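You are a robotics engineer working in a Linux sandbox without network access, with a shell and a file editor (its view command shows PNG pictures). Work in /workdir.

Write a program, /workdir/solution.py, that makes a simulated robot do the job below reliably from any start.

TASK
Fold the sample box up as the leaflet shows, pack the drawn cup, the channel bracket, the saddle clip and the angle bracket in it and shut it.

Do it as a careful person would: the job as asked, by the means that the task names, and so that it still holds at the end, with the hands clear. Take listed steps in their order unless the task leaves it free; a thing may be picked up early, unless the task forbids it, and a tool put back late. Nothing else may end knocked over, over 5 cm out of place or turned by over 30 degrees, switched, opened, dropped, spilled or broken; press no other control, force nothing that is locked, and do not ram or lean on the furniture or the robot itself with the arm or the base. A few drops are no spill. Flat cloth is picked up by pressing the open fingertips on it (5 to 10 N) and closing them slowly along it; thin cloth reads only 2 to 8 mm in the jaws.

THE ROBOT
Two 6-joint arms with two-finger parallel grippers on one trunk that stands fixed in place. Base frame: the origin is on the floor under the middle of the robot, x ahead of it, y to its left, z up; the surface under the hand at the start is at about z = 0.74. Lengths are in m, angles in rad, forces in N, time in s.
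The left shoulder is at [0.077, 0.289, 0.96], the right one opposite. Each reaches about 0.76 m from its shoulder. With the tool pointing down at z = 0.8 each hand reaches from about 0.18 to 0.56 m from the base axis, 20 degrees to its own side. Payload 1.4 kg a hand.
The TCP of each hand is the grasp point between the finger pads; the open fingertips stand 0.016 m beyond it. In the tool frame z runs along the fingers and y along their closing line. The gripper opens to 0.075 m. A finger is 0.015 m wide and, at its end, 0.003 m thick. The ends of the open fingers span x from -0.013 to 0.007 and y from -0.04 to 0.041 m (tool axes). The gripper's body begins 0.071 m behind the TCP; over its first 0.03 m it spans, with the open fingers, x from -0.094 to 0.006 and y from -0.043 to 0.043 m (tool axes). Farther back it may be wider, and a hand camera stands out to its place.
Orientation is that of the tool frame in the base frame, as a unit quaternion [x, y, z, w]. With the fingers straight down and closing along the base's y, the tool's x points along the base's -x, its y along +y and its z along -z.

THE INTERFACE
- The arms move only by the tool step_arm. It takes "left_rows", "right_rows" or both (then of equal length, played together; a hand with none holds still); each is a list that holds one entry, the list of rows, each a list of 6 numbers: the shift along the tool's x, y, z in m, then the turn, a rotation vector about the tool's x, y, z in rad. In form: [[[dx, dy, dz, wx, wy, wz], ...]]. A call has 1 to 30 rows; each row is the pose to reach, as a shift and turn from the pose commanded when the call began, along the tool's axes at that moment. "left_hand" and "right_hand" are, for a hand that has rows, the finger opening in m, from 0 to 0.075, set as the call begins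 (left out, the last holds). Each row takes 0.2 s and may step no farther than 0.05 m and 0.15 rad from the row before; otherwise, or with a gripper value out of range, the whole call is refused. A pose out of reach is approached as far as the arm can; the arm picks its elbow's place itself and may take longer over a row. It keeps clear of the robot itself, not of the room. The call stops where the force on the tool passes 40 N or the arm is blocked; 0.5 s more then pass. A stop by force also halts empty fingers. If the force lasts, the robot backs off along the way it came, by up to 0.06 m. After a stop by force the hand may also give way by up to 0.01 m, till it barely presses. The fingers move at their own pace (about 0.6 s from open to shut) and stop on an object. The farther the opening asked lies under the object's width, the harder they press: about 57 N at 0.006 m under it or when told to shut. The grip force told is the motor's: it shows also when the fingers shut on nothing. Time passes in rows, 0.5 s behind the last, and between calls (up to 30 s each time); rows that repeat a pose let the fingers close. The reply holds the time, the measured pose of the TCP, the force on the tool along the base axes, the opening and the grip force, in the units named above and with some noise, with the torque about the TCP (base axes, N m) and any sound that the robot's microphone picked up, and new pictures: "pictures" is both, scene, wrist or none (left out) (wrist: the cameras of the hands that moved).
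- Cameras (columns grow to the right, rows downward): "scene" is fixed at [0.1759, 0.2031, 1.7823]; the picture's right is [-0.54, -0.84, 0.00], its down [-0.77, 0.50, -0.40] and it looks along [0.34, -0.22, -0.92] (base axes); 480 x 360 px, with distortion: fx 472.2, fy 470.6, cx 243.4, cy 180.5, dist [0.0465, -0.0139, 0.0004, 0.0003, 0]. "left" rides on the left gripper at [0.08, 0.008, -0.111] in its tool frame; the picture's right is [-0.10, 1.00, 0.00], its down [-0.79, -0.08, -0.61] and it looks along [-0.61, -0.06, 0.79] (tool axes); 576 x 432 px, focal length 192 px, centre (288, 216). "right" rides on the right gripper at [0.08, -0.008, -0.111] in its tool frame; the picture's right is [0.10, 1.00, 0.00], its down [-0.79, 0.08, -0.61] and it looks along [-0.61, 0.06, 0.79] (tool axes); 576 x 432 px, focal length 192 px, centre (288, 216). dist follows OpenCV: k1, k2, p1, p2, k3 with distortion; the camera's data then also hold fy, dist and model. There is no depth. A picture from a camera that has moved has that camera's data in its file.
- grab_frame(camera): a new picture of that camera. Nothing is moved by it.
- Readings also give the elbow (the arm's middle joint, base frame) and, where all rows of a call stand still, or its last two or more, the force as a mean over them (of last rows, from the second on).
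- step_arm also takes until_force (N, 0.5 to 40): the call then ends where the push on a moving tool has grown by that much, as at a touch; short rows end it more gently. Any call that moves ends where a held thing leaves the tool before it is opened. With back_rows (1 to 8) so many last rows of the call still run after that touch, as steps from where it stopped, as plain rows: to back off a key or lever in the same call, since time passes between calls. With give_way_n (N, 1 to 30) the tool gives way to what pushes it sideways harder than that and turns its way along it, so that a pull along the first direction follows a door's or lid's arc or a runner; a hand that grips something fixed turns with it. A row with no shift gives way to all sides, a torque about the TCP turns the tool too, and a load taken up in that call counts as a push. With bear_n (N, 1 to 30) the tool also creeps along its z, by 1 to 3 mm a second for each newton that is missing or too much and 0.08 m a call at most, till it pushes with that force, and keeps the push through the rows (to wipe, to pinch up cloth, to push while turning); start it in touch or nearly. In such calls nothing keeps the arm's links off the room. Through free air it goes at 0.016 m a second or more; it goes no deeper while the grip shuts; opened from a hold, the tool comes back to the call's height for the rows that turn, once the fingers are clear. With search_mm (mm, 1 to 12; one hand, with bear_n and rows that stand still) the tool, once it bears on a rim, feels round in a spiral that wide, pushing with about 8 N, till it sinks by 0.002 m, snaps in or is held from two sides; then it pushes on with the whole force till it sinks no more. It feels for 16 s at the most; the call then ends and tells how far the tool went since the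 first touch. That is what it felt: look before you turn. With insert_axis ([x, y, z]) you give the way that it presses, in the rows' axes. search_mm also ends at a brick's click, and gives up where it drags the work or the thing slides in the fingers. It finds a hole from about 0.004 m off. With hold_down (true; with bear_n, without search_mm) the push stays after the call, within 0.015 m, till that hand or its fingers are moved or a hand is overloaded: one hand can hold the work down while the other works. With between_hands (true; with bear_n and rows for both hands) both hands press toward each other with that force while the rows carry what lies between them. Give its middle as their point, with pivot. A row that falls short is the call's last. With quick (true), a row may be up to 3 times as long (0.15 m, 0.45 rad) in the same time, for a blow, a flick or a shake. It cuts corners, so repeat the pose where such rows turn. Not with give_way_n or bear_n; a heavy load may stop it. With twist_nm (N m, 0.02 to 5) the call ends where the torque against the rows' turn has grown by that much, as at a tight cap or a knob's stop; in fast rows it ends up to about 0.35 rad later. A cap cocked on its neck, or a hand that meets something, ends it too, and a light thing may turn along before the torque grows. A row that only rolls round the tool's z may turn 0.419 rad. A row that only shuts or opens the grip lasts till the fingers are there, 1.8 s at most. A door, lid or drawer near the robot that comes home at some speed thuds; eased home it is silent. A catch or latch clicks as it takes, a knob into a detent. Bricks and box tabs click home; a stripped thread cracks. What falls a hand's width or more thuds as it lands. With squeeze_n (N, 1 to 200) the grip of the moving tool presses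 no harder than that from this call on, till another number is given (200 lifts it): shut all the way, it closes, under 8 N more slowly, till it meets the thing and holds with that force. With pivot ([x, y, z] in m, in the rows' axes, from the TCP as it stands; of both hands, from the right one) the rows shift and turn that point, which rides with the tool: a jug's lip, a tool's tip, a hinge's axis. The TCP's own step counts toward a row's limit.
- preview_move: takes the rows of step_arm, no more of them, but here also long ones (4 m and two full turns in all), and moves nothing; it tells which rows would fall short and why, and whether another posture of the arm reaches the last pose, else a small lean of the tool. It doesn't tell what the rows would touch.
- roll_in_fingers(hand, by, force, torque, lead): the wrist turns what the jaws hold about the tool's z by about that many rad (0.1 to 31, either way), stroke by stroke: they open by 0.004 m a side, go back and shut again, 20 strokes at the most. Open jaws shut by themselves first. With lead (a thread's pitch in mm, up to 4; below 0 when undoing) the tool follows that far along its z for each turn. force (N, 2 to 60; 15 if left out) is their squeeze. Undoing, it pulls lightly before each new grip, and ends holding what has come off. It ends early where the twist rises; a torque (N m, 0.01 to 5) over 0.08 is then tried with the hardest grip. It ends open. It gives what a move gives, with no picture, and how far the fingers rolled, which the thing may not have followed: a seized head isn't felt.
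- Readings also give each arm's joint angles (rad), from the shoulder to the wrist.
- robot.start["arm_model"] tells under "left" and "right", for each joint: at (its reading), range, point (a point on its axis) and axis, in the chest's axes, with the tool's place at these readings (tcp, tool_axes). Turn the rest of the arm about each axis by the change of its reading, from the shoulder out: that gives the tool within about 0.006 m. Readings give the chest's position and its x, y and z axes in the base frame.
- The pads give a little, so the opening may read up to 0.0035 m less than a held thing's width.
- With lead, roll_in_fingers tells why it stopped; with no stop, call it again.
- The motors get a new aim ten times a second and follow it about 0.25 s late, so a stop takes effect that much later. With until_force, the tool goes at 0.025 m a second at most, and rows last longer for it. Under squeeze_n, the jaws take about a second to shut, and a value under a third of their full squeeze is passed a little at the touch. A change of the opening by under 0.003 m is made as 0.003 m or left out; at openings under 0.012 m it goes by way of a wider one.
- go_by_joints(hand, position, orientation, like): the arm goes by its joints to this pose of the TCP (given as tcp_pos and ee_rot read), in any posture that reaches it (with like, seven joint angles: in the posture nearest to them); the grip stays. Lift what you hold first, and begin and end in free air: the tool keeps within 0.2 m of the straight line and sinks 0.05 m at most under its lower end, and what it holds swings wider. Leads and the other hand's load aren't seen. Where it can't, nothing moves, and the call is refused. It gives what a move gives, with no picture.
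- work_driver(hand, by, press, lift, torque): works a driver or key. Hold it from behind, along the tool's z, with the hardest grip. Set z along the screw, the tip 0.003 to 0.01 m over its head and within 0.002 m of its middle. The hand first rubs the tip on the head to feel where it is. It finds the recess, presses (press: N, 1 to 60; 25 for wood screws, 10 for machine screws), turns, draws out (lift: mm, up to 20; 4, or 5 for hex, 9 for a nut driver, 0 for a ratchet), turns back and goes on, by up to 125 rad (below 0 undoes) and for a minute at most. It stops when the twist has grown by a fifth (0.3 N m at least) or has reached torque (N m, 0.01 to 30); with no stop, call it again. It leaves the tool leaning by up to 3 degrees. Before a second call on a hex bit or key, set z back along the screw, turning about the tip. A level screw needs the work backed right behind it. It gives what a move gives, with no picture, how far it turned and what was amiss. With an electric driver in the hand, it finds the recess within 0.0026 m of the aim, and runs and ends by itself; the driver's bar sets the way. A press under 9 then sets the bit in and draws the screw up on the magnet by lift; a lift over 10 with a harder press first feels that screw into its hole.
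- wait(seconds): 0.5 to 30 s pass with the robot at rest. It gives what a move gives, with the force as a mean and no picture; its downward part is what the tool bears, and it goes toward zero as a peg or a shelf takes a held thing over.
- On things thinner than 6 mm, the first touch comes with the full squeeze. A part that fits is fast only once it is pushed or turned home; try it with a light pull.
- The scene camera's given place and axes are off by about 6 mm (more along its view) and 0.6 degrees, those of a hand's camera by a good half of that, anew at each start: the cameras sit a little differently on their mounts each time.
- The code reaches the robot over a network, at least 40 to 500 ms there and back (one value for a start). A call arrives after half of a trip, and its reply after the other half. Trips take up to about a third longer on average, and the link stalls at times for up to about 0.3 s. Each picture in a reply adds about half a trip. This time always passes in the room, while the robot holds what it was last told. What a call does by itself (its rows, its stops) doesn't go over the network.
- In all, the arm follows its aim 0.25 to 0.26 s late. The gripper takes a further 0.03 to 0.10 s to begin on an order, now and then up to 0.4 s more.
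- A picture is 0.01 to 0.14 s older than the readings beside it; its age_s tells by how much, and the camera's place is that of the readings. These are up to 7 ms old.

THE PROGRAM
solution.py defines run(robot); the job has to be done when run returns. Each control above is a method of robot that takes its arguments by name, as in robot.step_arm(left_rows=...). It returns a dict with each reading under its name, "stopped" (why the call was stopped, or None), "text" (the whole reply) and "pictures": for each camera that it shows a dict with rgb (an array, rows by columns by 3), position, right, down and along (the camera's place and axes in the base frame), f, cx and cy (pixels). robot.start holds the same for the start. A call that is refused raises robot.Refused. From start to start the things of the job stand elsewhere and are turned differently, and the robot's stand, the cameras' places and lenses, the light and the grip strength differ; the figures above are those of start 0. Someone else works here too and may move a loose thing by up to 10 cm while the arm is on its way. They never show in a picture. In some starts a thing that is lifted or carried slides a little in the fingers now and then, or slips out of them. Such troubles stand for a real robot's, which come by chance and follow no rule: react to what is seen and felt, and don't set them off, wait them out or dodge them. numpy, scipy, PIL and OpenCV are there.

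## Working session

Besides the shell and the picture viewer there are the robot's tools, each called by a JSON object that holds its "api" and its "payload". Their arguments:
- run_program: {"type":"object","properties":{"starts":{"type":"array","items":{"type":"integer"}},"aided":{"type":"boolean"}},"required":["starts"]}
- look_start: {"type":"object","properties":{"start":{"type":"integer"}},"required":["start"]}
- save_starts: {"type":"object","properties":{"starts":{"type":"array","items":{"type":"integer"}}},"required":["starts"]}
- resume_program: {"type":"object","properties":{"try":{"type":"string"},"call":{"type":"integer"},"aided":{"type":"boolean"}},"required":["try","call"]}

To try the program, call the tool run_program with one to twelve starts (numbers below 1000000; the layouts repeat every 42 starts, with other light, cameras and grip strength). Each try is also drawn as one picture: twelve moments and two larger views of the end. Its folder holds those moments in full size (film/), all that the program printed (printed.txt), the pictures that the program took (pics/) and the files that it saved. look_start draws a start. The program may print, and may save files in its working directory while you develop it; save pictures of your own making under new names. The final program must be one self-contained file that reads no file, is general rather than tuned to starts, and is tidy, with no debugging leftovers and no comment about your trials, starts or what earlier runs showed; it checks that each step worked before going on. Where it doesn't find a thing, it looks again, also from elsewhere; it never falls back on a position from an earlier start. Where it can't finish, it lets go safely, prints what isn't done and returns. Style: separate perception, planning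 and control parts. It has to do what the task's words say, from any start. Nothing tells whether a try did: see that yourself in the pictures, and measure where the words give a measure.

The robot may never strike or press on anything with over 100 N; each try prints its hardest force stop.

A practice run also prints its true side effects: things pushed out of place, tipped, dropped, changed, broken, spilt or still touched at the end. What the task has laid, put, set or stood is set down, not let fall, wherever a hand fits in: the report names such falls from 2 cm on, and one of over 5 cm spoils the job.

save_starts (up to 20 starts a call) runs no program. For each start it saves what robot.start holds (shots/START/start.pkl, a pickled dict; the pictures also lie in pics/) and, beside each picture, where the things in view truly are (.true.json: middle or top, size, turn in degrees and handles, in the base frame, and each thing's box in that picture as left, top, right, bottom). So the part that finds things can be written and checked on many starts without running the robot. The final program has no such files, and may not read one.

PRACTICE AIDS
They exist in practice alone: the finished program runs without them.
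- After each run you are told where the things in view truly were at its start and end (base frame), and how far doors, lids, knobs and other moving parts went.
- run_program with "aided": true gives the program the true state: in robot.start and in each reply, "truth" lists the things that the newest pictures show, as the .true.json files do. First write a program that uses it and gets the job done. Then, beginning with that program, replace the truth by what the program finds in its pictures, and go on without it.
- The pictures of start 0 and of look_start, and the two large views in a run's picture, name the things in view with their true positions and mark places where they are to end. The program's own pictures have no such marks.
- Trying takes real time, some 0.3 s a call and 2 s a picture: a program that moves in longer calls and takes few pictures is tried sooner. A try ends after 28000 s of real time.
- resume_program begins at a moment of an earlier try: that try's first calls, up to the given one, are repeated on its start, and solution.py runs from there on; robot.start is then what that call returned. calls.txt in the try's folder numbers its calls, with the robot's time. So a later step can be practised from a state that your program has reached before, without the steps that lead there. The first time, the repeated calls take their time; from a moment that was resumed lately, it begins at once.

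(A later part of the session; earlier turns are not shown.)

```bash
cd /workdir; sed -n '/=== 7/,/=== 8/p;/=== 9/,$p' runs/062_start3/notes.txt | cut -c1-150;  X=1 python3 tmp/lg.py 062_start3 r 826 868 bw lid fl lw rw | cut -c1-130; grep -l "left the tool" runs/*/notes.txt | wc -l; grep -h -B1 "left the tool" runs/*/notes.txt | grep -v "left the tool\|^--" | awk '{print $3,$4}' | sed 's/[0-9.]*$//' | sort | uniq -c
```

```text
[659 t1203] === 7 raise the back wall
[663 t1212] look r37 q0.91:185 at 395,-141,1 err 2,1,0 w3
[663 t1212] slide front
[673 t1226] look r38 q0.89:215 at 387,-19,0 err 1,1,-1 w0
[675 t1229] look r39 q0.91:131 at 388,-17,-0 err 2,3,-1 w1
[683 t1242] look l32 q0.94:144 at 385,-20,-0 err -0,0,-1 w1 ba=-2(0) li=2(-0)
[683 t1242] lift_by_wing
[693 t1266] look l33 q0.63:143 at 381,-15,2 err -2,14,-1 TILT13 w3 ba=46(-4) li=-30(5)
[695 t1275] sweep 20
[705 t1296] ease_back 20
[708 t1301] look l34 q0.64:176 at 384,-30,2 err 3,1,-1 TILT17 w1 ba=43 li=9(40) fl=66(61)
[708 t1301] === 8 pack the parts
[802 t1453] === 9 shut the lid
[806 t1464] look r44 q0.72:178 at 384,-39,-0 err 0,-0,0 w0 ba=43(0) li=9(37) fl=66(61)
[806 t1464] slide front
[816 t1475] look r45 q0.73:172 at 387,-20,0 err 1,0,0 w0 ba=43(-0)
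[820 t1478] look r46,s3,l39 q0.59:159/0.45:382/0.59:160 at 387,-17,-0 err 1,3,-0 w3 ba=43(-0) fl=66(61)
[827 t1490] look l40 q0.91:145 at 384,-19,-0 err -2,1,-0 w1 ba=2(-0) li=36(38) fl=66(61)
[829 t1499] sweep 46
[842 t1516] look l41 q0.61:198 at 386,-20,0 err 0,0,0 w0 ba=77(0) li=31(48)
[842 t1516] straddle
[848 t1530] look r47 q0.63:176 at 387,-21,-0 err 3,-1,-0 w0 ba=90(-0) li=46(36)
[848 t1530] tuck_in
[864 t1563] look r48 q0.72:210 at 387,-30,1 err 2,1,-0 w0 ba=90(-0) li=90(30) fl=88(64) fw=92(93)
[865 t1563] look r49 q0.93:242 at 387,-30,2 err 2,1,-0 w0 ba=0(-0) li=30 fl=63(64)
[865 t1563] PRINT Trying to shut the lid: the lid has not stayed shut
[865 t1563] let_go
[873 t1580] look r50 q0.90:203 at 386,-30,1 err 1,1,-0 w1
[873 t1580] slide front
[883 t1592] look r51 q0.90:197 at 386,-18,-0 err 1,2,0 w1
[885 t1595] look r52 q0.85:135 at 387,-17,-0 err 2,3,-0 w1
[894 t1609] look l42 q0.94:142 at 384,-19,-0 err -1,1,-0 w1 ba=-1(-0) li=36(34)
[896 t1618] sweep 46
[910 t1636] look l43 q0.62:202 at 386,-19,-0 err 2,1,0 w1 ba=76(0) li=32(42)
[910 t1636] straddle
[916 t1650] look r53 q0.65:168 at 387,-20,-0 err 2,0,-0 w1 ba=90(-0) li=48(31)
[916 t1650] tuck_in
[932 t1684] look r54 q0.73:211 at 387,-30,1 err 2,0,-0 w0 ba=90(-0) li=90(28) fl=88(64)
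[933 t1684] look r55 q0.93:243 at 386,-29,1 err 2,1,0 w0 ba=0(-0) li=28 fl=64(64)
[933 t1684] PRINT Trying to shut the lid: the lid has not stayed shut
[933 t1684] let_go
[939 t1696] cpu 111
826 s0 G 35,-76,55 at 35,-74,51 F 0,4,-18 ft -1,0,18 g0 rot 0,0,-1 ap171 sl0.61 | 0,38,61,92,100
828 s0 G 35,-76,55 at 35,-74,51 F 0,4,-18 ft -1,-1,18 g0 rot 0,0,-1 ap281 sl0.61 | 0,38,61,92,100
829 s0 G 35,-76,55 at 35,-74,51 F 0,4,-18 ft 0,-1,18 g0 rot 0,0,-1 ap289 sl0.61 | 0,38,61,92,100
830 s0 G 35,-76,55 at 35,-74,51 F 0,4,-18 ft 0,0,18 g0 rot 0,0,-1 ap265 sl0.61 | 0,38,61,92,100
831 s0 G 35,-76,55 at 35,-74,51 F 0,4,-18 ft 0,-1,17 g0 rot 0,0,-1 ap250 sl0.61 | 0,40,61,92,100
832 s0 G 35,-76,55 at 35,-74,51 F 0,4,-18 ft 0,-1,18 g0 rot 0,0,-1 ap239 sl0.61 | 0,52,61,92,100
833 s0 G 35,-76,55 at 35,-74,51 F 0,4,-18 ft 0,-1,18 g0 rot 0,0,-1 ap221 sl0.61 | 0,64,61,92,100
834 s0 G 35,-76,55 at 35,-74,51 F 0,4,-18 ft -1,0,18 g0 rot 0,0,-1 ap201 sl0.61 | 0,74,61,92,100
835 s0 G 35,-76,55 at 35,-74,51 F 0,4,-18 ft 1,-1,17 g0 rot 0,0,-1 ap170 sl0.61 | 0,81,62,92,100
836 s0 G 35,-76,55 at 36,-74,51 F 0,4,-18 ft -1,-1,17 g0 rot 0,0,-1 ap134 sl0.61 | 0,48,64,92,100
837 s0 G 35,-76,55 at 35,-74,51 F 0,4,-18 ft 0,-1,17 g0 rot 0,0,-1 ap101 sl0.61 | 0,48,64,92,100
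838 s0 G 35,-76,55 at 35,-73,51 F 0,4,-18 ft 0,0,16 g0 rot 0,0,-1 ap66 sl0.61 | 0,48,64,92,100
839 s0 G 35,-76,55 at 35,-73,51 F 0,4,-18 ft 0,-1,17 g0 rot 0,0,-1 ap57 sl0.61 | 0,48,64,92,100
840 s0 G 35,-76,55 at 35,-73,51 F 0,4,-18 ft 0,-1,18 g0 rot 0,0,-1 ap52 sl0.61 | 0,48,64,92,100
841 s0 G 35,-76,55 at 35,-73,51 F 0,4,-18 ft 0,-1,18 g0 rot 0,0,-1 ap44 sl0.61 | 0,48,64,92,100
843 s0 G 35,-76,55 at 35,-73,51 F 0,4,-18 ft 0,-1,18 g0 rot 0,0,-1 ap90 sl0.61 | 0,48,64,92,100
844 s0 G 35,-76,55 at 35,-73,51 F 0,4,-18 ft 1,0,17 g0 rot 0,0,-1 ap115 sl0.61 | 0,33,64,92,100
845 s0 G 35,-76,55 at 35,-73,51 F 0,4,-18 ft 1,0,17 g0 rot 0,0,-1 ap104 sl0.61 | 0,36,64,92,100
846 s13 G 35,-146,80 at 33,-145,78 F 0,0,0 ft -2,2,0 g0 rot 0,0,0 ap171 sl0.56 | 0,36,64,92,100
847 s15 G -16,-29,184 at -13,-30,185 F 0,0,0 ft -2,-2,-2 g60 rot 0,0,0 ap84 sl0.44 | 0,36,64,92,100
849 s8 G -15,-46,109 at -18,-47,105 F 0,0,-1 ft -2,-2,1 g60 rot 0,1,0 ap72 sl0.75 | 0,36,64,92,100
850 s4 G -15,-28,101 at -15,-25,99 F 0,0,-1 ft -1,-1,0 g60 rot 0,0,0 ap57 sl0.75 | 0,29,64,92,97
851 s3 G -15,-13,95 at -10,1,95 F 0,2,-1 ft -1,-2,0 g60 rot -2,-1,0 ap28 sl0.79 | 0,29,64,92,97
852 s3 G -15,-1,89 at -8,29,95 F 0,5,-1 ft -2,-2,0 g60 rot -5,-2,1 ap-1 sl0.82 | 0,32,64,92,97
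853 s2 G -15,-1,88 at -9,33,95 F 0,7,-2 ft 1,-1,1 g60 rot -7,-2,1 ap-3 sl0.88 | 0,32,64,92,97
854 s2 G -15,-3,82 at -12,31,88 F 0,7,-4 ft 3,1,1 g60 rot -7,-1,0 ap-2 sl0.96 | 0,33,64,92,97
855 s2 G -15,-5,75 at -17,25,75 F 0,7,-5 ft 2,2,-1 g60 rot -6,0,0 ap3 sl1.03 | 0,34,64,92,97
856 s2 G -15,-8,69 at -18,14,67 F 0,6,-5 ft 2,2,0 g60 rot -4,1,0 ap12 sl1.08 | 0,34,64,92,97
857 s2 G -15,-8,69 at -20,7,63 F 0,4,-5 ft 2,2,0 g60 rot -3,1,0 ap21 sl1.07 | 0,34,64,92,97
858 s4 G -15,-9,69 at -20,-10,61 F 0,0,-2 ft -3,-1,0 g75 rot 1,1,0 ap37 sl0.99 | -1,24,64,92,94
859 s7 G -15,-12,54 at -21,-19,44 F 0,0,-6 ft -1,-1,2 g75 rot 1,1,-1 ap18 sl0.73 | -1,23,64,92,93
860 s12 G -15,-52,199 at -16,-53,200 F 0,0,0 ft -1,0,-2 g75 rot 0,0,0 ap131 sl0.42 | -1,23,64,92,93
861 s0 G -15,-52,199 at -17,-54,200 F 0,0,0 ft 0,0,-1 g75 rot 0,0,0 ap180 sl0.41 | 0,30,64,92,93
862 s0 G -15,-52,199 at -17,-54,200 F 0,0,0 ft 0,1,-2 g75 rot 0,0,0 ap400 sl0.41 | 0,30,64,92,93
863 w0 G -15,-52,199 at -16,-54,201 F 0,0,0 ft 0,1,0 g75 rot 0,0,0 ap400 sl0.41 | 0,30,64,92,93
866 s3 G -12,-91,202 at -15,-93,202 F 0,0,0 ft 0,1,0 g75 rot 0,1,0 ap401 sl0.40 | 0,30,64,92,93
867 s1 G -12,-91,202 at -15,-93,202 F 0,0,0 ft 0,0,0 g75 rot 0,1,0 ap401 sl0.40 | 0,30,64,92,93
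868 s0 G -12,-91,202 at -15,-93,202 F 0,0,0 ft -1,1,0 g75 rot 0,1,0 ap397 sl0.40 | 0,30,64,92,93
3
      4 roll_over 
```

```bash
cd /workdir; cat src/s3_view.py src/s4_boxfit.py src/s6_eyes.py
```

```text
# ======================================================================================== perception: pictures

CARD_TINT = np.array([0.69, 0.03])


def tints(rgb):
    """How red against blue, and how green, each pixel is, whatever its brightness."""
    r, g, b = np.moveaxis(np.log(rgb + 8), -1, 0)
    return r - b, g - (r + b) / 2


def table_tint(pictures):
    """A camera's colour cast: the common bluish tint that has the card's tint at its known distance."""
    rgb = np.vstack([cv2.blur(picture, (3, 3))[::2, ::2].reshape(-1, 3) for picture in pictures]).astype(np.float32)
    red, green = tints(rgb[rgb.max(1) > 70])
    counts, reds, greens = np.histogram2d(red, green, (170, 30), ((-0.7, 1.0), (-0.1, 0.2)))
    counts = cv2.GaussianBlur(counts, (0, 0), 3, sigmaY=2) ** 0.5
    di, dj = np.round(CARD_TINT * 100).astype(int)
    score = counts[:62, :-dj] * (counts[di:di + 62, dj:] + 0.1)
    i, j = np.unravel_index(score.argmax(), score.shape)
    return np.array([reds[i], greens[j]]) + 0.005


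def ramp(x, low, high):
    return np.clip((x - low) / (high - low), 0, 1)


def pick(image, pixels, beyond=0.0):
    """The image's values at pixel places that have any shape."""
    grid = np.clip(pixels, -9, 9999).astype(np.float32).reshape(-1, max(1, pixels.shape[-2]), 2)
    if not grid.size:
        return np.zeros(pixels.shape[:-1] + image.shape[2:])
    values = cv2.remap(image, grid, None, cv2.INTER_LINEAR, borderValue=(beyond,) * 4)
    return values.reshape(pixels.shape[:-1] + image.shape[2:])


class View:
    """A picture with its camera's pose (eye, R) and with what each pixel seems to show."""

    def __init__(self, camera, shot, tint, joints=None, drift=None):
        self.camera, self.joints, self.drift, self.wobble = camera, joints, drift, np.zeros(6)
        self.told = np.array(shot['position'], float), np.column_stack([shot['right'], shot['down'], shot['along']])
        self.eye, self.R = self.told
        self.focal, self.centre = np.array([shot['f'], shot.get('fy', shot['f'])]), np.array([shot['cx'], shot['cy']]) - 0.5
        self.rgb = shot['rgb']
        if shot.get('dist') is not None:
            matrix = np.vstack([np.c_[np.diag(self.focal), self.centre], (0, 0, 1)])
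            self.rgb = cv2.undistort(self.rgb, matrix, np.array(shot['dist'], float))
        rgb = cv2.GaussianBlur(self.rgb.astype(np.float32), (0, 0), 0.7)
        red, green = tints(cv2.GaussianBlur(rgb, (0, 0), 0.7))
        self.hue = ((red - tint[0]) / CARD_TINT[0]).astype(np.float32)
        plain = ramp(abs(green - tint[1] - CARD_TINT[1] * self.hue), 0.13, 0.07)
        self.bright = rgb.mean(2)
        self.card = (ramp(self.hue, 0.62, 0.8) * plain * ramp(self.bright, 12, 24)).astype(np.float32)
        self.table = (ramp(self.hue, 0.3, 0.15) * plain * ramp(self.bright, 25, 45)).astype(np.float32)
        not_card = rgb[..., 2] + 8 - (rgb[..., 0] + 8) * np.exp(-tint[0] - CARD_TINT[0])
        self.layers = np.dstack([self.card, self.table, not_card, np.log(self.bright + 8)]).astype(np.float32)
        self.free, self.edge_ways = np.ones_like(self.card), None

    def mask(self, balls):
        """Marks the pixels in which the robot, given as spheres, is in the way."""
        rows, columns = self.card.shape
        rays = self.rays(np.dstack(np.meshgrid(np.arange(1.5, columns, 4), np.arange(1.5, rows, 4))))
        to_ball = balls[:, :3] - self.eye
        cosine = np.sqrt(np.maximum(1 - ((balls[:, 3] + 0.004) / np.linalg.norm(to_ball, axis=1)) ** 2, 0))
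        hidden = (rays @ (to_ball / np.linalg.norm(to_ball, axis=1)[:, None]).T > cosine).any(2)
        hidden = cv2.resize(hidden.astype(np.uint8), (columns, rows), interpolation=cv2.INTER_NEAREST)
        surely_work = cv2.erode(((self.card + self.table > 0.8) & (self.bright > 50)).astype(np.uint8), np.ones((7, 7)))
        self.free = ((hidden == 0) | (surely_work == 1)).astype(np.float32)

    def rays(self, pixels):
        flat = (pixels - self.centre) / self.focal
        rays = np.concatenate([flat, np.ones_like(flat[..., :1])], -1) @ self.R.T
        return rays / np.linalg.norm(rays, axis=-1, keepdims=True)

    def project(self, places):
        seen = (places - self.eye) @ self.R
        depth = seen[..., 2:]
        return np.where(depth > 0.02, self.centre + self.focal * seen[..., :2] / np.maximum(depth, 0.02), -999)

    def pixel_slope(self, places, normals):
        """How fast each place's pixel moves along its normal in the picture when the place moves in the room."""
        seen = (places - self.eye) @ self.R
        scaled = normals * self.focal / seen[:, 2:]
        return np.c_[scaled, -(scaled * seen[:, :2]).sum(1) / seen[:, 2]] @ self.R.T


class Calibration:
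    """How the true arms and cameras differ from their readings: joint offsets, flex under weight, play, and camera mounts."""
    PARTS = {'left': slice(0, 12), 'right': slice(12, 24), 'scene': slice(24, 30), 'flex': slice(30, 36)}
    FLEX = np.array([0.0, 0.0011, 0.0034, 0.007, 0.012, 0.0])
    PLAY = np.array([0.0024, 0.0, 0.0, 0.0, 0.0, 0.0])
    SPREAD = np.r_[([0.03] * 6 + [0.003] * 3 + [0.005] * 3) * 2, [0.008] * 3, [0.01] * 3, 1e-6, 0.0006, 0.001, 0.004, 0.006, 0.001]

    def __init__(self):
        self.values = np.zeros(36)

    def joint_error(self, hand, q, drift):
        """True angles less read ones; drift tells, from -1 to 1, which way each joint last moved."""
        flex = (self.FLEX + self.values[self.PARTS['flex']]) * Posture(hand, q).weight_torque()
        return self.values[self.PARTS[hand]][:6] + flex - self.PLAY * drift

    def place(self, view):
        """Puts the view's camera where it truly was. Returns how it shifts and turns with the values, and with the view's own wobble."""
        eye, R = view.told
        part = self.PARTS[view.camera]
        own, slope = self.values[part], np.zeros((6, 36))
        if view.camera == 'scene':
            wobble_slope = np.eye(6) * 0.3
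            own = own + wobble_slope @ view.wobble
            view.eye, view.R = eye + own[:3], rotation(own[3:]) @ R
            slope[:, part] = np.eye(6)
            return slope, wobble_slope
        read = Posture(view.camera, view.joints)
        true = Posture(view.camera, view.joints + self.joint_error(view.camera, view.joints, view.drift) + view.wobble)
        view.eye = true.p + true.R @ (read.R.T @ (eye - read.p) + own[6:9])
        view.R = true.R @ rotation(own[9:]) @ read.R.T @ R
        jacobian = true.jacobian(view.eye)
        slope[:, part] = np.c_[jacobian, np.kron(np.eye(2), true.R)]
        slope[:, self.PARTS['flex']] = jacobian * read.weight_torque()
        return slope, jacobian


# ======================================================================================== perception: box

class BoxEdges:
    """The box's outline as a view should show it, each point with the best edge that the picture has within reach (pixels)."""

    def __init__(self, view, box, reach, panels=None):
        turns, shifts = box.frames
        keep = np.arange(len(EDGE_PANEL)) if panels is None else np.flatnonzero(panels[EDGE_PANEL])
        turn = turns[EDGE_PANEL[keep]]
        middle = np.einsum('nij,nj->ni', turn, EDGE_PLACE[keep]) + shifts[EDGE_PANEL[keep]]
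        shown = pick(view.free, view.project(middle)) > 0.99
        keep, turn, middle = keep[shown], turn[shown], middle[shown]
        outward, sight = np.einsum('nij,nj->ni', turn, EDGE_OUTWARD[keep]), view.eye - middle
        distance = np.linalg.norm(sight, axis=1)
        rim_shown = (sight * outward).sum(1) > 0
        lift = turn[:, :, 2] * (np.sign((sight * turn[:, :, 2]).sum(1)) * np.where(rim_shown, -CARD, CARD) / 2)[:, None]
        place, along = middle + lift, np.cross(turn[:, :, 2], outward)
        across = np.cross(along, sight)
        across *= (np.sign((across * (lift + 0.01 * outward)).sum(1)) / np.linalg.norm(across, axis=1))[:, None]
        probes = np.vstack([place + offset * across for offset in (-0.0006, 0.0015, 0.005)])
        depth, which = (a.reshape(3, -1) for a in box.first_hit(view.eye, probes - view.eye))
        on_table = (which[1:] < 0).all(0)
        seen = (which[0] == EDGE_PANEL[keep]) & ((depth[1] - 1) * distance > 0.008) & (on_table | (which[1:] >= 0).all(0))
        dark_rim = EDGE_CUT[keep] & ((sight * outward).sum(1) > 0.3 * distance)

        self.place, self.panel, self.on_table = place[seen], EDGE_PANEL[keep][seen], on_table[seen]
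        self.pixel = view.project(self.place)
        tangent = view.project(self.place + 0.001 * along[seen]) - self.pixel
        length = np.linalg.norm(tangent, axis=1) + 1e-9
        tangent /= length[:, None]
        self.normal = tangent[:, ::-1] * (1, -1)
        self.normal *= np.sign(((view.project(self.place + 0.001 * across[seen]) - self.pixel) * self.normal).sum(1))[:, None]
        self.offset, self.strength, known = self.search(view, tangent, dark_rim[seen], int(reach))
        self.weight = np.minimum(length, 1) * known * np.where(self.on_table, 1, 0.6)

    def search(self, view, tangent, dark_rim, reach):
        steps = np.arange(-reach - 6, reach + 7)
        line = self.pixel[:, None] + self.normal[:, None] * steps[:, None]
        card, table, not_card, light = np.moveaxis(sum(pick(view.layers, line + k * tangent[:, None]) for k in (-2, 0, 2)) / 3, -1, 0)
        free = pick(view.free, line)

        def at(values, shift):
            return values[:, 6 + shift:values.shape[1] - 6 + shift]

        card_within = np.maximum(at(card, -2), at(card, -5)) * (1 - at(table, -3))
        silhouette = (at(not_card, 1) - at(not_card, -1)) / (0.5 * np.maximum(at(not_card, 3), 0) + 12) * card_within * (1 - at(card, 3))
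        step = at(light, 1) - at(light, -1)
        shading = np.where(dark_rim[:, None], step / 0.3, abs(step) / 0.15) * at(card, 3) * (1 - at(table, -2))
        strength = np.maximum(np.where(self.on_table[:, None], silhouette, shading), 0) * at(free, 3) * at(free, -3)
        best = (strength * np.exp(-0.5 * (steps[6:-6] / reach) ** 2))[:, 1:-1].argmax(1) + 1
        before, peak, after = (strength[np.arange(len(best)), best + k] for k in (-1, 0, 1))
        offset = best - reach + np.clip(0.5 * (before - after) / np.minimum(before - 2 * peak + after, -1e-6), -1, 1)
        lit = (light[:, reach + 9:reach + 12].max(1) > np.log(36)) | ~self.on_table
        return offset, np.minimum(peak, 1), (free[:, reach + 3:reach + 10].min(1) > 0.99) & lit

    def agreement(self, blur):
        return ramp(self.strength, 0.15, 0.6) * np.exp(-0.5 * (self.offset / blur) ** 2)


def box_score(views, box, blur=2.0):
    """Grows with each outline point that the pictures bear out, to within blur (pixels), and falls with each that they do not."""
    edges = [BoxEdges(view, box, 2.4 * blur) for view in views]
    return sum(e.weight @ (e.agreement(blur) - 0.4) for e in edges)


def box_quality(views, box, panels=None):
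    """The share of the outline in sight that the pictures bear out, and how much of it is in sight."""
    edges = [BoxEdges(view, box, 4, panels) for view in views]
    amount = sum(e.weight.sum() for e in edges)
    return sum(e.weight @ e.agreement(1.8) for e in edges) / (amount + 1), amount


def search_box(views, box, radius, yaws):
    """The place within radius, and the yaw, at which most of the box's card falls on card in the pictures."""
    cell = 0.004
    faces = (box.faces() - box.middle) @ rz(box.yaw)
    levels = np.round(faces[:, 2] / 0.02).astype(int)
    span, reach = int(np.hypot(*faces[:, :2].T).max() / cell) + 2, int(radius / cell)
    offsets = np.arange(-span - reach, span + reach + 1) * cell
    grid = box.middle + np.stack([*np.meshgrid(offsets, offsets, indexing='ij'), np.zeros((len(offsets),) * 2)], -1)
    maps = {level: sum(pick((2 * view.card - 1) * view.free * ramp(view.bright + 40 * view.card, 30, 50), view.project(grid + 0.02 * level * UP))
                       for view in views).astype(np.float32) for level in np.unique(levels)}
    best = (-np.inf, box)
    for yaw in yaws:
        cells = np.round((faces @ rz(yaw).T)[:, :2] / cell).astype(int) + span
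        score = 0
        for level, evidence in maps.items():
            stamp = np.zeros((2 * span + 1,) * 2, np.float32)
            np.add.at(stamp, tuple(cells[levels == level].T), 1)
            score = score + cv2.matchTemplate(evidence, cv2.blur(stamp, (3, 3)), cv2.TM_CCORR)
        if score.max() > best[0]:
            shift = (np.array(np.unravel_index(score.argmax(), score.shape)) - reach) * cell
            best = (score.max(), box.changed(box.middle[:2] + shift, yaw))
    return best[1]


def fit_box(views, box, calibration, reaches, shift=0.005, folds=None, wobble=0.004, panels=None, calibrate=False):
    """Least squares on the outline for the box's pose and folds, each view's wobble and, if asked, the calibration.

    shift (m), folds ({panel: degrees}) and wobble (rad; None leaves it as it is) tell how far each is expected to be off.
    """
    names = [panel.name for panel in PANELS]
    spread = np.r_[shift, shift, shift / 0.15, [rad((folds or {}).get(name, 1.0 if box.folds[name] else 0.3)) for name in names],
                   Calibration.SPREAD * (1 if calibrate else 1e-4), np.full(6 * len(views), wobble or 1e-6)]
    first = 3 + len(names)
    change = np.r_[np.zeros(first), calibration.values * calibrate, np.concatenate([view.wobble * bool(wobble) for view in views])]
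    for reach in reaches:
        turns, shifts = box.frames
        axes = np.array([turn @ panel.axis for panel, turn in zip(PANELS, turns)]) * box.mirror
        pivots = np.array([turn @ panel.pivot for panel, turn in zip(PANELS, turns)]) + shifts
        blocks = []
        for i, view in enumerate(views):
            by_calibration, by_wobble = calibration.place(view)
            edges = BoxEdges(view, box, reach, panels)
            good = (edges.strength > 0.25) & (edges.weight > 0)
            place = edges.place[good]
            slope = view.pixel_slope(place, edges.normal[good])
            by_camera = -np.c_[slope, np.cross(place - view.eye, slope)]
            by_folds = (np.cross(axes, place[:, None] - pivots) * slope[:, None]).sum(2) * CARRIED.T[edges.panel[good]]
            rows = np.c_[slope[:, :2], np.cross(place - box.middle, slope)[:, 2], by_folds, by_camera @ by_calibration, by_camera @ by_wobble]
            columns = np.r_[:first + 36, first + 36 + 6 * i + np.arange(6)]
            blocks.append((rows, columns, edges.offset[good], (edges.weight * edges.strength)[good]))
        step = np.zeros(len(spread))
        for scale in np.array([0.6, 0.4, 0.25, 0.2]) * reach:
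            normal, right = np.diag(spread ** -2), -change / spread ** 2
            for rows, columns, offset, weight in blocks:
                weighted = rows.T * (weight / (1 + ((offset - rows @ step[columns]) / scale) ** 2) / max(1.0, scale) ** 2)
                normal[np.ix_(columns, columns)] += weighted @ rows
                right[columns] += weighted @ offset
            step = np.linalg.solve(normal, right)
        change += step
        box = box.changed(box.middle[:2] + step[:2], box.yaw + step[2],
                          {name: box.folds[name] + np.degrees(turn) for name, turn in zip(names, step[3:first]) if box.folds[name] or name in (folds or {})})
        calibration.values += step[first:first + 36] * calibrate
        for view, wobbled in zip(views, step[first + 36:].reshape(-1, 6)):
            view.wobble = view.wobble + wobbled
            calibration.place(view)
    return box


def search_folds(views, box, calibration, ranges):
    """Tries all combinations of the given folds, refines the best few and keeps the one that fits best, in doubt the expected one.

    ranges: {panels that fold alike: angles}.
    """
    loose = {name: 6.0 for names in ranges for name in names}

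    def unlike(one, other):
        return sum(abs(one.folds[name] - other.folds[name]) for name in loose)

    def merit(guess, blur):
        return box_score(views, guess, blur) - min(unlike(guess, box) / 30, 1.5)

    guesses = [box.changed(folds={name: angle for names, angle in zip(ranges, angles) for name in names}) for angles in itertools.product(*ranges.values())]
    best = []
    for guess in sorted(guesses, key=lambda guess: -merit(guess, 4.0)):
        if len(best) < 4 * len(ranges) and all(unlike(guess, other) > 6 * len(loose) for other in best):
            best.append(guess)
    fits = [fit_box(views, guess, calibration, (8, 5, 3), shift=0.002, folds=loose, wobble=None) for guess in [*best, box]]
    return max(fits, key=lambda fit: merit(fit, 2.0))


def track_box(views, box, calibration, searches):
    """Follows the box from where it was last seen: its pose by the panels that stayed, then the folds that are searched for, then all."""
    loose = {name: 6.0 for ranges in searches for names in ranges for name in names}
    folds = {name: 3.0 for name in NUMBER if box.folds[name]}
    for view in views:
        view.wobble = np.zeros(6)
    box = fit_box(views, box, calibration, (10, 6, 4), folds=folds, wobble=0.002, panels=~CARRIED[[NUMBER[name] for name in loose]].any(0))
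    for ranges in searches:
        box = search_folds(views, box, calibration, ranges)
    return fit_box(views, box, calibration, (5, 4, 3, 3), shift=0.003, folds={**folds, **loose}, wobble=0.003)
# ======================================================================================== perception: taking pictures

class Eyes:
    """Takes pictures and gives them as views, placed by the calibration and with the robot masked out."""

    def __init__(self, rig):
        self.rig = rig
        self.samples = {camera: [shot['rgb']] for camera, shot in rig.reading['pictures'].items()}
        self.tints = {}

    def view(self, camera):
        shot = self.rig.call('grab_frame', camera=camera)['pictures'][camera]
        if camera in self.samples:
            self.samples[camera].append(shot['rgb'])
            self.tints[camera] = table_tint(self.samples[camera])
            if len(self.samples[camera]) > 3:
                del self.samples[camera]
        arms = self.rig.arms
        view = View(camera, shot, self.tints[camera], *((arms[camera].joints, arms[camera].drift) if camera in arms else ()))
        self.rig.calibration.place(view)
        view.mask(np.vstack([arm.balls()[:-len(CAMERA_BALLS) if hand == camera else None] for hand, arm in arms.items()]))
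        return view


def register(view, box, calibration):
    """Finds the wobble with which a view from a badly known camera shows the flat blank where it lies. Tells whether it fits."""
    seen = search_box([view], box, 0.08, box.yaw + rad(np.arange(-12, 13, 3)))
    turn = box.yaw - seen.yaw
    shift = box.middle + rz(turn) @ (view.eye - seen.middle) - view.eye
    by_wobble = calibration.place(view)[1] * np.array([1, 1, 1, 0.2, 0.2, 0.2])[:, None]
    view.wobble = np.linalg.solve(by_wobble.T @ by_wobble + 1e-4 * np.eye(6), by_wobble.T @ np.r_[shift, 0, 0, 0.2 * turn])
    fit_box([view], box, calibration, (20, 14, 9, 5, 3, 3), shift=1e-4, wobble=0.04)
    quality, amount = box_quality([view], box)
    return quality > 0.7 and amount > 40
```

```bash
cd /workdir; cat tmp/v1.py; cat dev/reg.py; python3 tmp/v1.py 062_start16 r35 r37 r34
```

```text
import sys
exec(open('/workdir/dev/off.py').read())
r=Run(sys.argv[1]); cal=Calibration(); cal.values[:]=r.dump['cal']; ims=[]
for tag in sys.argv[2:]:
    cam={'r':'right','l':'left','s':'scene'}[tag[0]]; i=int(tag[1:])
    n,seen,before,searches,after=next(l for l in r.dump['looks'] if (cam,i) in [tuple(x) for x in l[1]])
    v=r.view(cam,i,cal); b=mkbox(after); fit_box([v],b,cal,(4,3),shift=1e-4,wobble=0.004); ims.append(overlay(v,b,1.3 if cam!='scene' else 1.56))
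tile(ims,2)
"""offline regression of Job.look's first view: python3 dev/reg.py key runs..."""
import sys
exec(open('/workdir/dev/off.py').read())
exec([l for l in open('/workdir/src/s9b_job.py') if l.startswith('FRONT_FOLDS')][0])
def true_name(n, mirror):
    n = {'front': 'front wall', 'rim': 'wall top', 'inner': 'inner wall', 'back': 'back wall', 'flap': 'lid flap'}.get(n, n).replace('wing', 'lid wing')
    return 'sample box ' + n.replace('near', 'left' if mirror > 0 else 'right').replace('far', 'right' if mirror > 0 else 'left')
def cases(key, runs):
    for name in runs:
        r=Run(name); cal=Calibration(); cal.values[:]=r.dump['cal']; last=None
        for n,seen,before,searches,after in r.dump.get('looks',[]):
            loose=[x for s in searches for ns in s for x in ns]
            if not any(key in x for x in loose) or (key=='front' and 'front' not in loose): continue
            T=r.truth(n); true={x:T[true_name(x,before['mirror'])]['now'] for x in before['folds'] if true_name(x,before['mirror']) in T}
            sig=tuple(round(true[x]/3) for x in loose)+tuple(round(before['folds'][x]) for x in loose)
            if sig==last: continue
            last=sig
            yield name,seen[0],r.view(*seen[0],cal),cal,mkbox(before),searches,mkbox(after),true,loose
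if __name__=='__main__':
    for name,tag,v,cal,before,searches,after,true,loose in cases(sys.argv[1],sys.argv[2:]):
        searches=[FRONT_FOLDS] if 'front' in loose else searches; t0=time.time(); b=track_box([v],before,cal,searches); sc=box_score([v],b); I=lambda f:'/'.join('%d'%round(f[x]) for x in loose)
        tb=fit_box([v],b.changed(folds=true),cal,(5,3,3),shift=0.003,folds={x:0.5 for x in true},wobble=0.003)
        print(name[4:],tag[0][0]+str(tag[1]),'exp',I(before.folds),'was',I(after.folds),'now',I(b.folds),'true',I(true),'score %.0f true %.0f'%(sc,box_score([v],tb)),'%.1fs'%(time.time()-t0))
```

View /workdir/tmp/a.png

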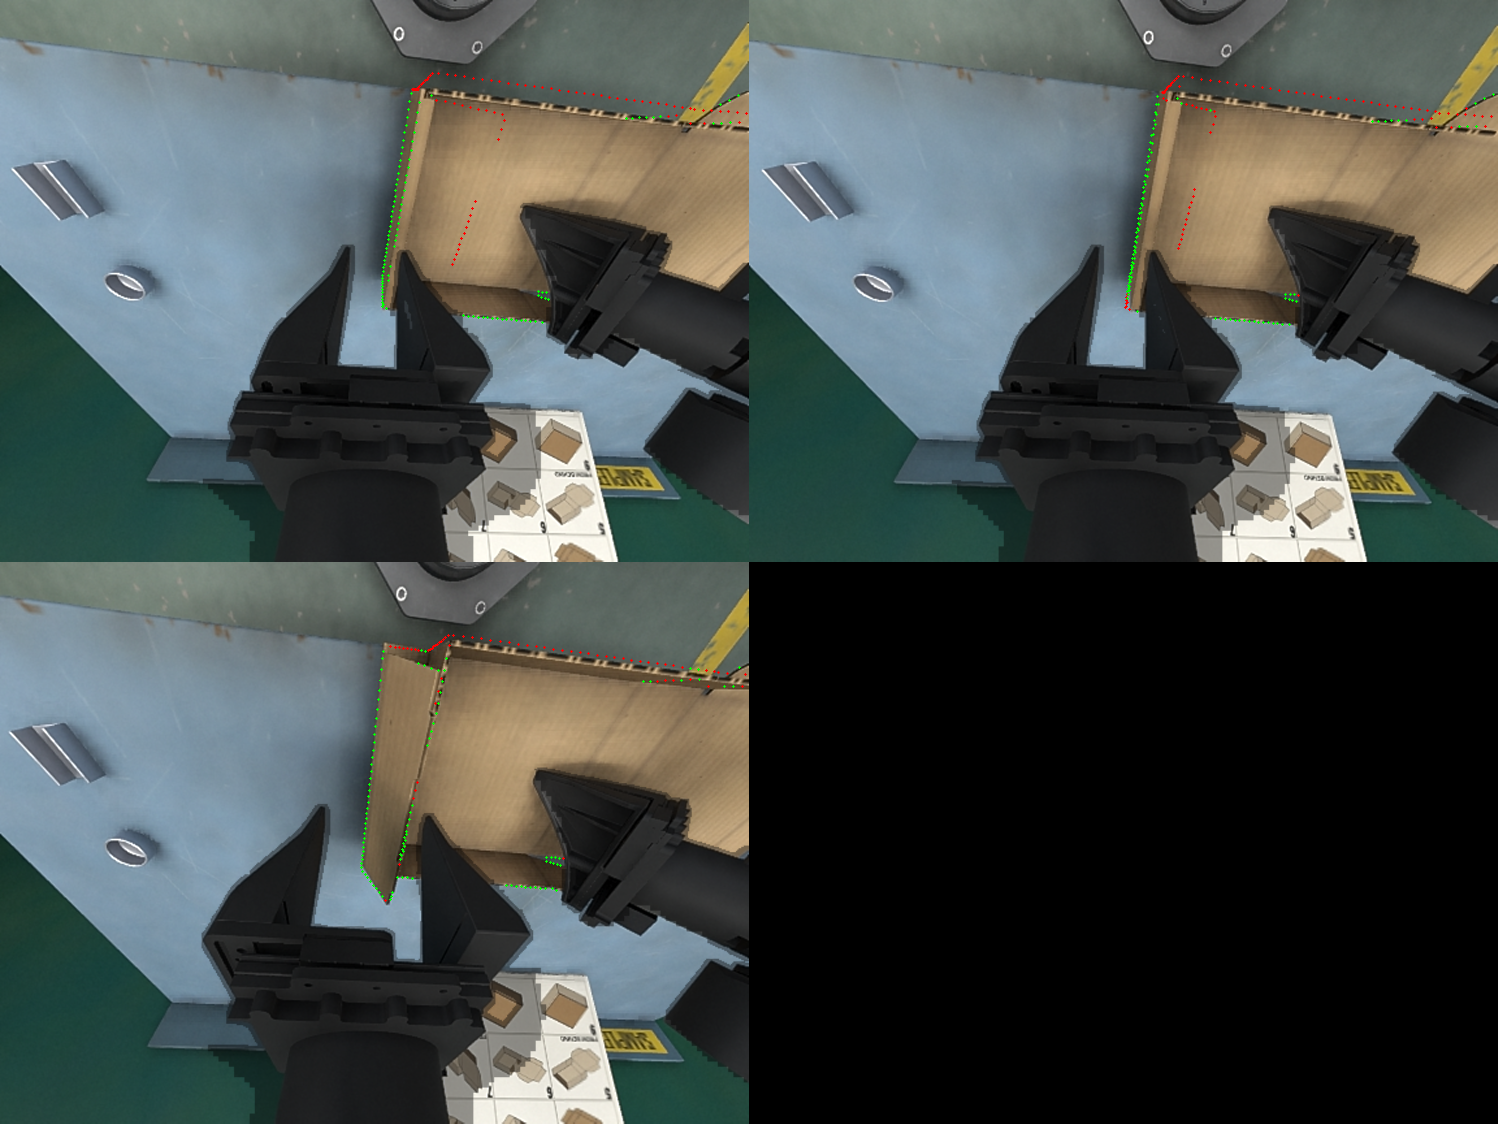

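```bash
cd /workdir; for k in "lift_by_wing" "ease_back" "sweep 46" "straddle" "tuck_in"; do echo "-- $k"; grep -h -A1 "\] $k" runs/06[0-2]*/notes.txt runs/05[89]*/notes.txt| grep look | sed 's/.* q\([0-9.]*\):.*w[0-9]/\1/' | sed 's/ri=[^ ]* //; s/in=[^ ]* //;s/nw=[^ ]*//;s/fw=[^ ]*//' | tr '\n' ';'; echo; done; cat src/s2b_parts.py src/s5_partfind.py
```

```text
-- lift_by_wing
0.89 ba=21(20) li=-1(-2) ;0.40 ba=22(-3) li=2(-2) ;0.89 ba=22(23) li=-0(-1) ;0.89 ba=22(22) li=-1(-1) ;0.87 ba=20(19) li=-2(-2) ;0.63 ba=46(-4) li=-30(5);0.90 ba=21(20) li=-2(-1) ;0.91 ba=22(20) li=-3(-1) ;
-- ease_back
0.86 ba=44 li=6(7) ;0.81 ba=43 li=6(6) ;0.87 ba=43 li=8(7) ;0.86 ba=43 li=9(7) ;0.64 ba=43 li=9(40) fl=66(61);0.90 ba=42 li=9(7) ;0.93 ba=43(43) li=7(6) ;
-- sweep 46
0.81 ba=88(91) li=47(45) ;0.81 ba=89 li=47(45) ;0.85 ba=89 li=47(45) ;0.81 ba=89 li=47(45) ;0.61 ba=77(0) li=31(48);0.62 ba=76(0) li=32(42);0.82 ba=87 li=49(45) ;0.81 ba=88 li=47(45) ;0.78 ba=88 li=71(69) fl=88(-1) ;0.81 ba=89(91) li=47(45) ;
-- straddle
0.87 li=64(61) ;0.84 li=62(61) ;0.92 li=62(60) ;0.85 li=63(61) ;0.63 ba=90(-0) li=46(36);0.65 ba=90(-0) li=48(31);0.83 li=61(61) ;0.48 li=41(38) fl=65(-53) ;0.87 li=64(61) ;
-- tuck_in
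0.95 ba=88(88) li=98(90) fl=88(90)  ;0.81 ba=91(90) li=42(93) fl=84(87)  ;0.96 li=90(94) fl=88(86) nbe=95(90)  ;0.95 li=90(94) fl=88(86) nbe=95(90)  ;0.72 ba=90(-0) li=90(30) fl=88(64) ;0.73 ba=90(-0) li=90(28) fl=88(64);0.92 li=90(93) fl=88(87) nbe=95(90) ;0.41 ba=80(47) li=-11(28) fl=88  ;0.78 ba=92 li=53(92) fl=76(88)  ;
# ======================================================================================== models: parts

class Shape:
    """A sheet-metal part as it stands, in mm: flat plates (corner, side, side), holes (x, y, radius) in its foot, and its grips.

    A grip is (x, y, angle of the closing line, width). The part looks the same after each turn by period.
    """

    def __init__(self, plates, holes, grips, period, rims=None):
        self.plates, self.period = np.array(plates, float) / 1000, period
        self.grips = [(np.array([x, y, 0]) / 1000, rad(angle), width / 1000) for x, y, angle, width in grips]
        lines = []
        for corner, u, v in self.plates:
            lines += [(corner, u), (corner + v, u)] + ([] if rims else [(corner, v), (corner + u, v)])
        points = {}
        for start, line in lines:
            count = max(1, round(np.linalg.norm(line) / 0.005))
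            for share in (np.arange(count) + 0.5) / count:
                points[tuple(np.round(start + share * line, 5))] = unit(line)
        self.corners = np.array([corner + a * u + b * v for corner, u, v in self.plates for a in (0, 1) for b in (0, 1)])
        self.holes = np.array([(x, y, 2, radius) for x, y, radius in holes]).reshape(-1, 4) / 1000
        self.edge, self.along = np.array(list(points)), np.array(list(points.values()))

    def in_sight(self, points, eye):
        """Which points, given like the eye in the part's own axes, no plate hides."""
        seen, sight = np.ones(len(points), bool), eye - points
        for corner, u, v in self.plates:
            normal = unit(np.cross(u, v))
            share = (corner - points) @ normal / (sight @ normal + 1e-12)
            hit = points + share[:, None] * sight - corner
            a, b = hit @ u / (u @ u), hit @ v / (v @ v)
            seen &= ~((share * np.linalg.norm(sight, axis=1) > 0.002) & (abs(a - 0.5) < 0.5) & (abs(b - 0.5) < 0.5))
        return seen


def bent_strip(width, *profile):
    """The plates of a strip along y that is bent to the profile (x, z), ..."""
    return [((x0, -width / 2, z0), (x1 - x0, 0, z1 - z0), (0, width, 0)) for (x0, z0), (x1, z1) in zip(profile, profile[1:])]


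def round_wall(radius, height, count=24):
    ring = [radius * heading(a) for a in np.linspace(0, 2 * np.pi, count + 1)]
    return [(a + UP, b - a, (height - 1) * UP) for a, b in zip(ring, ring[1:])]


PART_HEIGHT = 0.018
SHAPES = {
    'drawn cup': Shape(round_wall(19.3, 18), [], [(0, 0, angle, 40) for angle in range(0, 180, 15)], 0.1, rims=True),
    'channel bracket': Shape(bent_strip(46, (-14.2, 18), (-14.2, 1), (14.2, 1), (14.2, 18)), [(0, -12, 2.7), (0, 12, 2.7)],
                             [(0, 0, 0, 30), (14, 0, 90, 46), (-14, 0, 90, 46)], np.pi),
    'saddle clip': Shape(bent_strip(24, (-26, 1), (-11.6, 1), (-11.6, 17.5), (11.6, 17.5), (11.6, 1), (26, 1)), [(-19, 0, 2.7), (19, 0, 2.7)],
                         [(0, 0, 0, 24), (0, 0, 90, 24)], np.pi),
    'angle bracket': Shape(bent_strip(32, (-17.2, 18), (-17.2, 1), (18, 1)), [(4, 0, 4)], [(-17, 0, 0, 2), (-17, 0, 90, 32)], 2 * np.pi)}


class Part:
    """Where a part stands: the middle of its foot, and its yaw. match tells how well the pictures bore that out."""

    def __init__(self, name, middle, yaw, match=1.0):
        self.name, self.shape, self.middle, self.yaw, self.match = name, SHAPES[name], np.array(middle, float), yaw, match

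    def to_room(self, points):
        return self.middle + points @ rz(self.yaw).T

    def balls(self):
        """Small spheres along its edges."""
        return np.c_[self.to_room(self.shape.edge[::2]), np.full(len(self.shape.edge[::2]), 0.002)]


# ======================================================================================== perception: table and parts

CELL = 0.004
SQUARE = np.array([(i, j, 0) for i in (-1, 0, 1) for j in (-1, 0, 1)])
GRID = np.stack([*np.meshgrid(np.arange(0.1, 1.0, CELL), np.arange(-0.8, 0.8, CELL), indexing='ij'), np.full((225, 400), TABLE)], -1)


def disc(radius):
    size = 2 * int(radius / CELL) + 1
    return cv2.getStructuringElement(cv2.MORPH_ELLIPSE, (size, size))


def from_above(views, layer, height=0.0):
    """A layer of the views, laid on the table's grid and averaged with the sharper views first; and how sharply each cell is seen."""
    total, weights = 0.0, 1e-6
    for view in views:
        pixels, sight = view.project(GRID + height * UP), view.eye - GRID
        distance = np.linalg.norm(sight, axis=2)
        weight = pick(view.free, pixels) * np.minimum((view.focal[0] * CELL / distance) ** 2 * (sight[..., 2] / distance) ** 2, 6)
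        total, weights = total + weight * pick(layer(view), pixels), weights + weight
    return (total / weights).astype(np.float32), weights


def best_border(distance, evidence):
    """The distance beyond which the evidence sums highest, and that sum."""
    bins = np.arange(-1, 1, CELL)
    beyond = np.cumsum(np.histogram(distance, bins, weights=evidence)[0][::-1])[::-1]
    return bins[beyond.argmax()], beyond.max()


class Table:
    """The table's near and side edges, and spheres that cover what stands tall on it."""

    def __init__(self, views, box):
        blue, sharpness = from_above(views, lambda view: view.table)
        top = np.minimum(blue + from_above(views, lambda view: view.card)[0], 1)
        evidence = (2 * top - 1) * (sharpness > 0.1)
        ahead = (GRID[..., 0] < 0.55) & (abs(GRID[..., 1]) < 0.5)
        borders = {yaw: best_border(GRID[ahead] @ heading(yaw), evidence[ahead]) for yaw in rad(np.arange(-25, 25, 0.5))}
        yaw = max(borders, key=lambda yaw: borders[yaw][1])
        self.normals = np.array([heading(yaw + turn) for turn in (0, np.pi / 2, -np.pi / 2)])
        strip = abs(GRID @ self.normals[0] - borders[yaw][0] - 0.15) < 0.15
        self.limits = np.array([borders[yaw][0]] + [best_border(GRID[strip] @ normal, evidence[strip])[0] for normal in self.normals[1:]])

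        blank = box.first_hit(UP * 9, (GRID - UP * 9).reshape(-1, 3))[1].reshape(blue.shape) >= 0
        covered = (blue < 0.5) & (sharpness > 0.1) & (self.inset(GRID) > 0.02) & ~blank
        covered &= cv2.dilate(cv2.erode(covered.astype(np.uint8), disc(0.04)), disc(0.07)) == 1
        tops = (GRID + np.minimum(1.3 * CELL * np.cumsum(covered, 0), 0.22)[..., None] * UP)[::4, ::6][covered[::4, ::6]]
        self.tall = np.c_[np.vstack([tops, (2, 0, 0)]), np.full(len(tops) + 1, 0.01)]
        self.open = (cv2.dilate(covered.astype(np.uint8), disc(0.01)) == 0) & (self.inset(GRID) > 0.008) & (from_shoulder(GRID) < 0.76)

    def inset(self, places):
        """How far places lie within the table's edges."""
        return (places @ self.normals.T - self.limits).min(-1)


def metal(view):
    """How much each pixel differs from table and card: by its colour, or by its brightness against its surroundings."""
    light = view.layers[..., 3]
    around = cv2.medianBlur((light * 40).astype(np.uint8), 41) / 40
    return np.maximum(ramp(view.hue, 0.1, 0.3), ramp(abs(light - around), 0.2, 0.4)).astype(np.float32) * (1 - view.card)


def likely_places(views, table, near=None, radius=0.0):
    """Places on the table at which something small stands out, the clearest first."""
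    strange, sharpness = from_above(views, metal, PART_HEIGHT / 3)
    known = ((sharpness > 0.15) & table.open).astype(np.float32)
    inner, outer = (cv2.blur(strange * known, (size, size)) / (cv2.blur(known, (size, size)) + 0.05) for size in (9, 25))
    score = cv2.GaussianBlur(inner - 1.2 * outer, (0, 0), 1) * known * cv2.erode(table.open.astype(np.uint8), disc(0.008))
    if near is not None:
        score *= np.linalg.norm((GRID - near)[..., :2], axis=2) < radius
    peaks = (score > 0.12) & (score == cv2.dilate(score, disc(0.024)))
    return list(GRID[peaks][np.argsort(-score[peaks])][:10])


def edge_ways(view):
    """For each pixel how clearly an edge runs there, as the doubled angle of its normal; then the brightness."""
    light = view.layers[..., 3]
    gx, gy = (cv2.Sobel(light, cv2.CV_32F, *order, scale=0.125) for order in ((1, 0), (0, 1)))
    xx, yy, xy = (cv2.GaussianBlur(product, (0, 0), 0.8) for product in (gx * gx, gy * gy, gx * gy))
    energy = xx + yy + max(0.0006, 3 * float(np.median((xx + yy)[view.table + view.card > 0.5])))
    return np.dstack([(xx - yy) / energy * view.free, 2 * xy / energy * view.free, light])


def part_scores(views, shape, places, yaw):
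    """How well a shape at this yaw fits the views at each of some places that lie close together, from 0 to 1."""
    turn, total, count = rz(yaw), 0.0, 1e-6
    for view in views:
        eye = (view.eye - places.mean(0)) @ turn
        seen = shape.in_sight(shape.edge, eye)
        points = places[:, None] + shape.edge[seen] @ turn.T
        middle = points[len(points) // 2]
        tangent = view.project(middle + 0.001 * shape.along[seen] @ turn.T) - view.project(middle)
        weight, double = np.minimum(np.linalg.norm(tangent, axis=1), 1.2), 2 * np.arctan2(tangent[:, 1], tangent[:, 0])
        ways = pick(view.edge_ways, view.project(points))
        total = total - (ways[..., 0] * np.cos(double) + ways[..., 1] * np.sin(double)) @ weight
        count += weight.sum()
        for hole in shape.holes[shape.in_sight(shape.holes[:, :3], eye)]:
            ring = turn @ hole[:3] + np.array([np.zeros(3)] + [heading(a) * (hole[3] + 0.0025) for a in np.arange(6) * np.pi / 3])
            light = pick(view.edge_ways, view.project(places[:, None] + ring))[..., 2]
            total = total + 8 * weight.mean() * ramp(np.median(light[:, 1:], axis=1) - light[:, 0], 0.1, 0.5)
            count += 8 * weight.mean()
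    return total / count


def match_part(views, name, place):
    """The pose near a place in which the named part fits the sharpest views best."""
    def sharpness(view):
        sight = view.eye - place
        return pick(view.free, view.project(place + SQUARE * 0.025)).mean() ** 3 * view.focal[0] * sight[2] / (sight @ sight)

    views = sorted(views, key=sharpness)[-3:]
    views = [view for view in views if sharpness(view) >= 0.5 * sharpness(views[-1])]
    for view in views:
        if view.edge_ways is None:
            view.edge_ways = edge_ways(view)
    part, yaws = Part(name, place, 0, 0), np.arange(0, SHAPES[name].period, rad(7.5))
    for step, count in ((0.0018, 8), (0.0007, 3)):
        places = part.middle + step * np.array([(i, j, 0) for i in range(-count, count + 1) for j in range(-count, count + 1)])
        scores = np.array([part_scores(views, part.shape, places, yaw) for yaw in yaws])
        i, j = np.unravel_index(scores.argmax(), scores.shape)
        part = Part(name, places[j], yaws[i], scores[i, j])
        yaws = part.yaw + rad(np.arange(-4.5, 5, 1.5))
    return part


def find_parts(views, names, places, least=0.4):
    """Shares out the places among the named parts, the best fit first."""
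    found = {}
    for part in sorted((match_part(views, name, place) for name in names for place in places), key=lambda part: -part.match):
        apart = all(np.linalg.norm(part.middle - other.middle) > 0.024 for other in found.values())
        if part.match > least and apart and part.name not in found:
            found[part.name] = part
    return found
```

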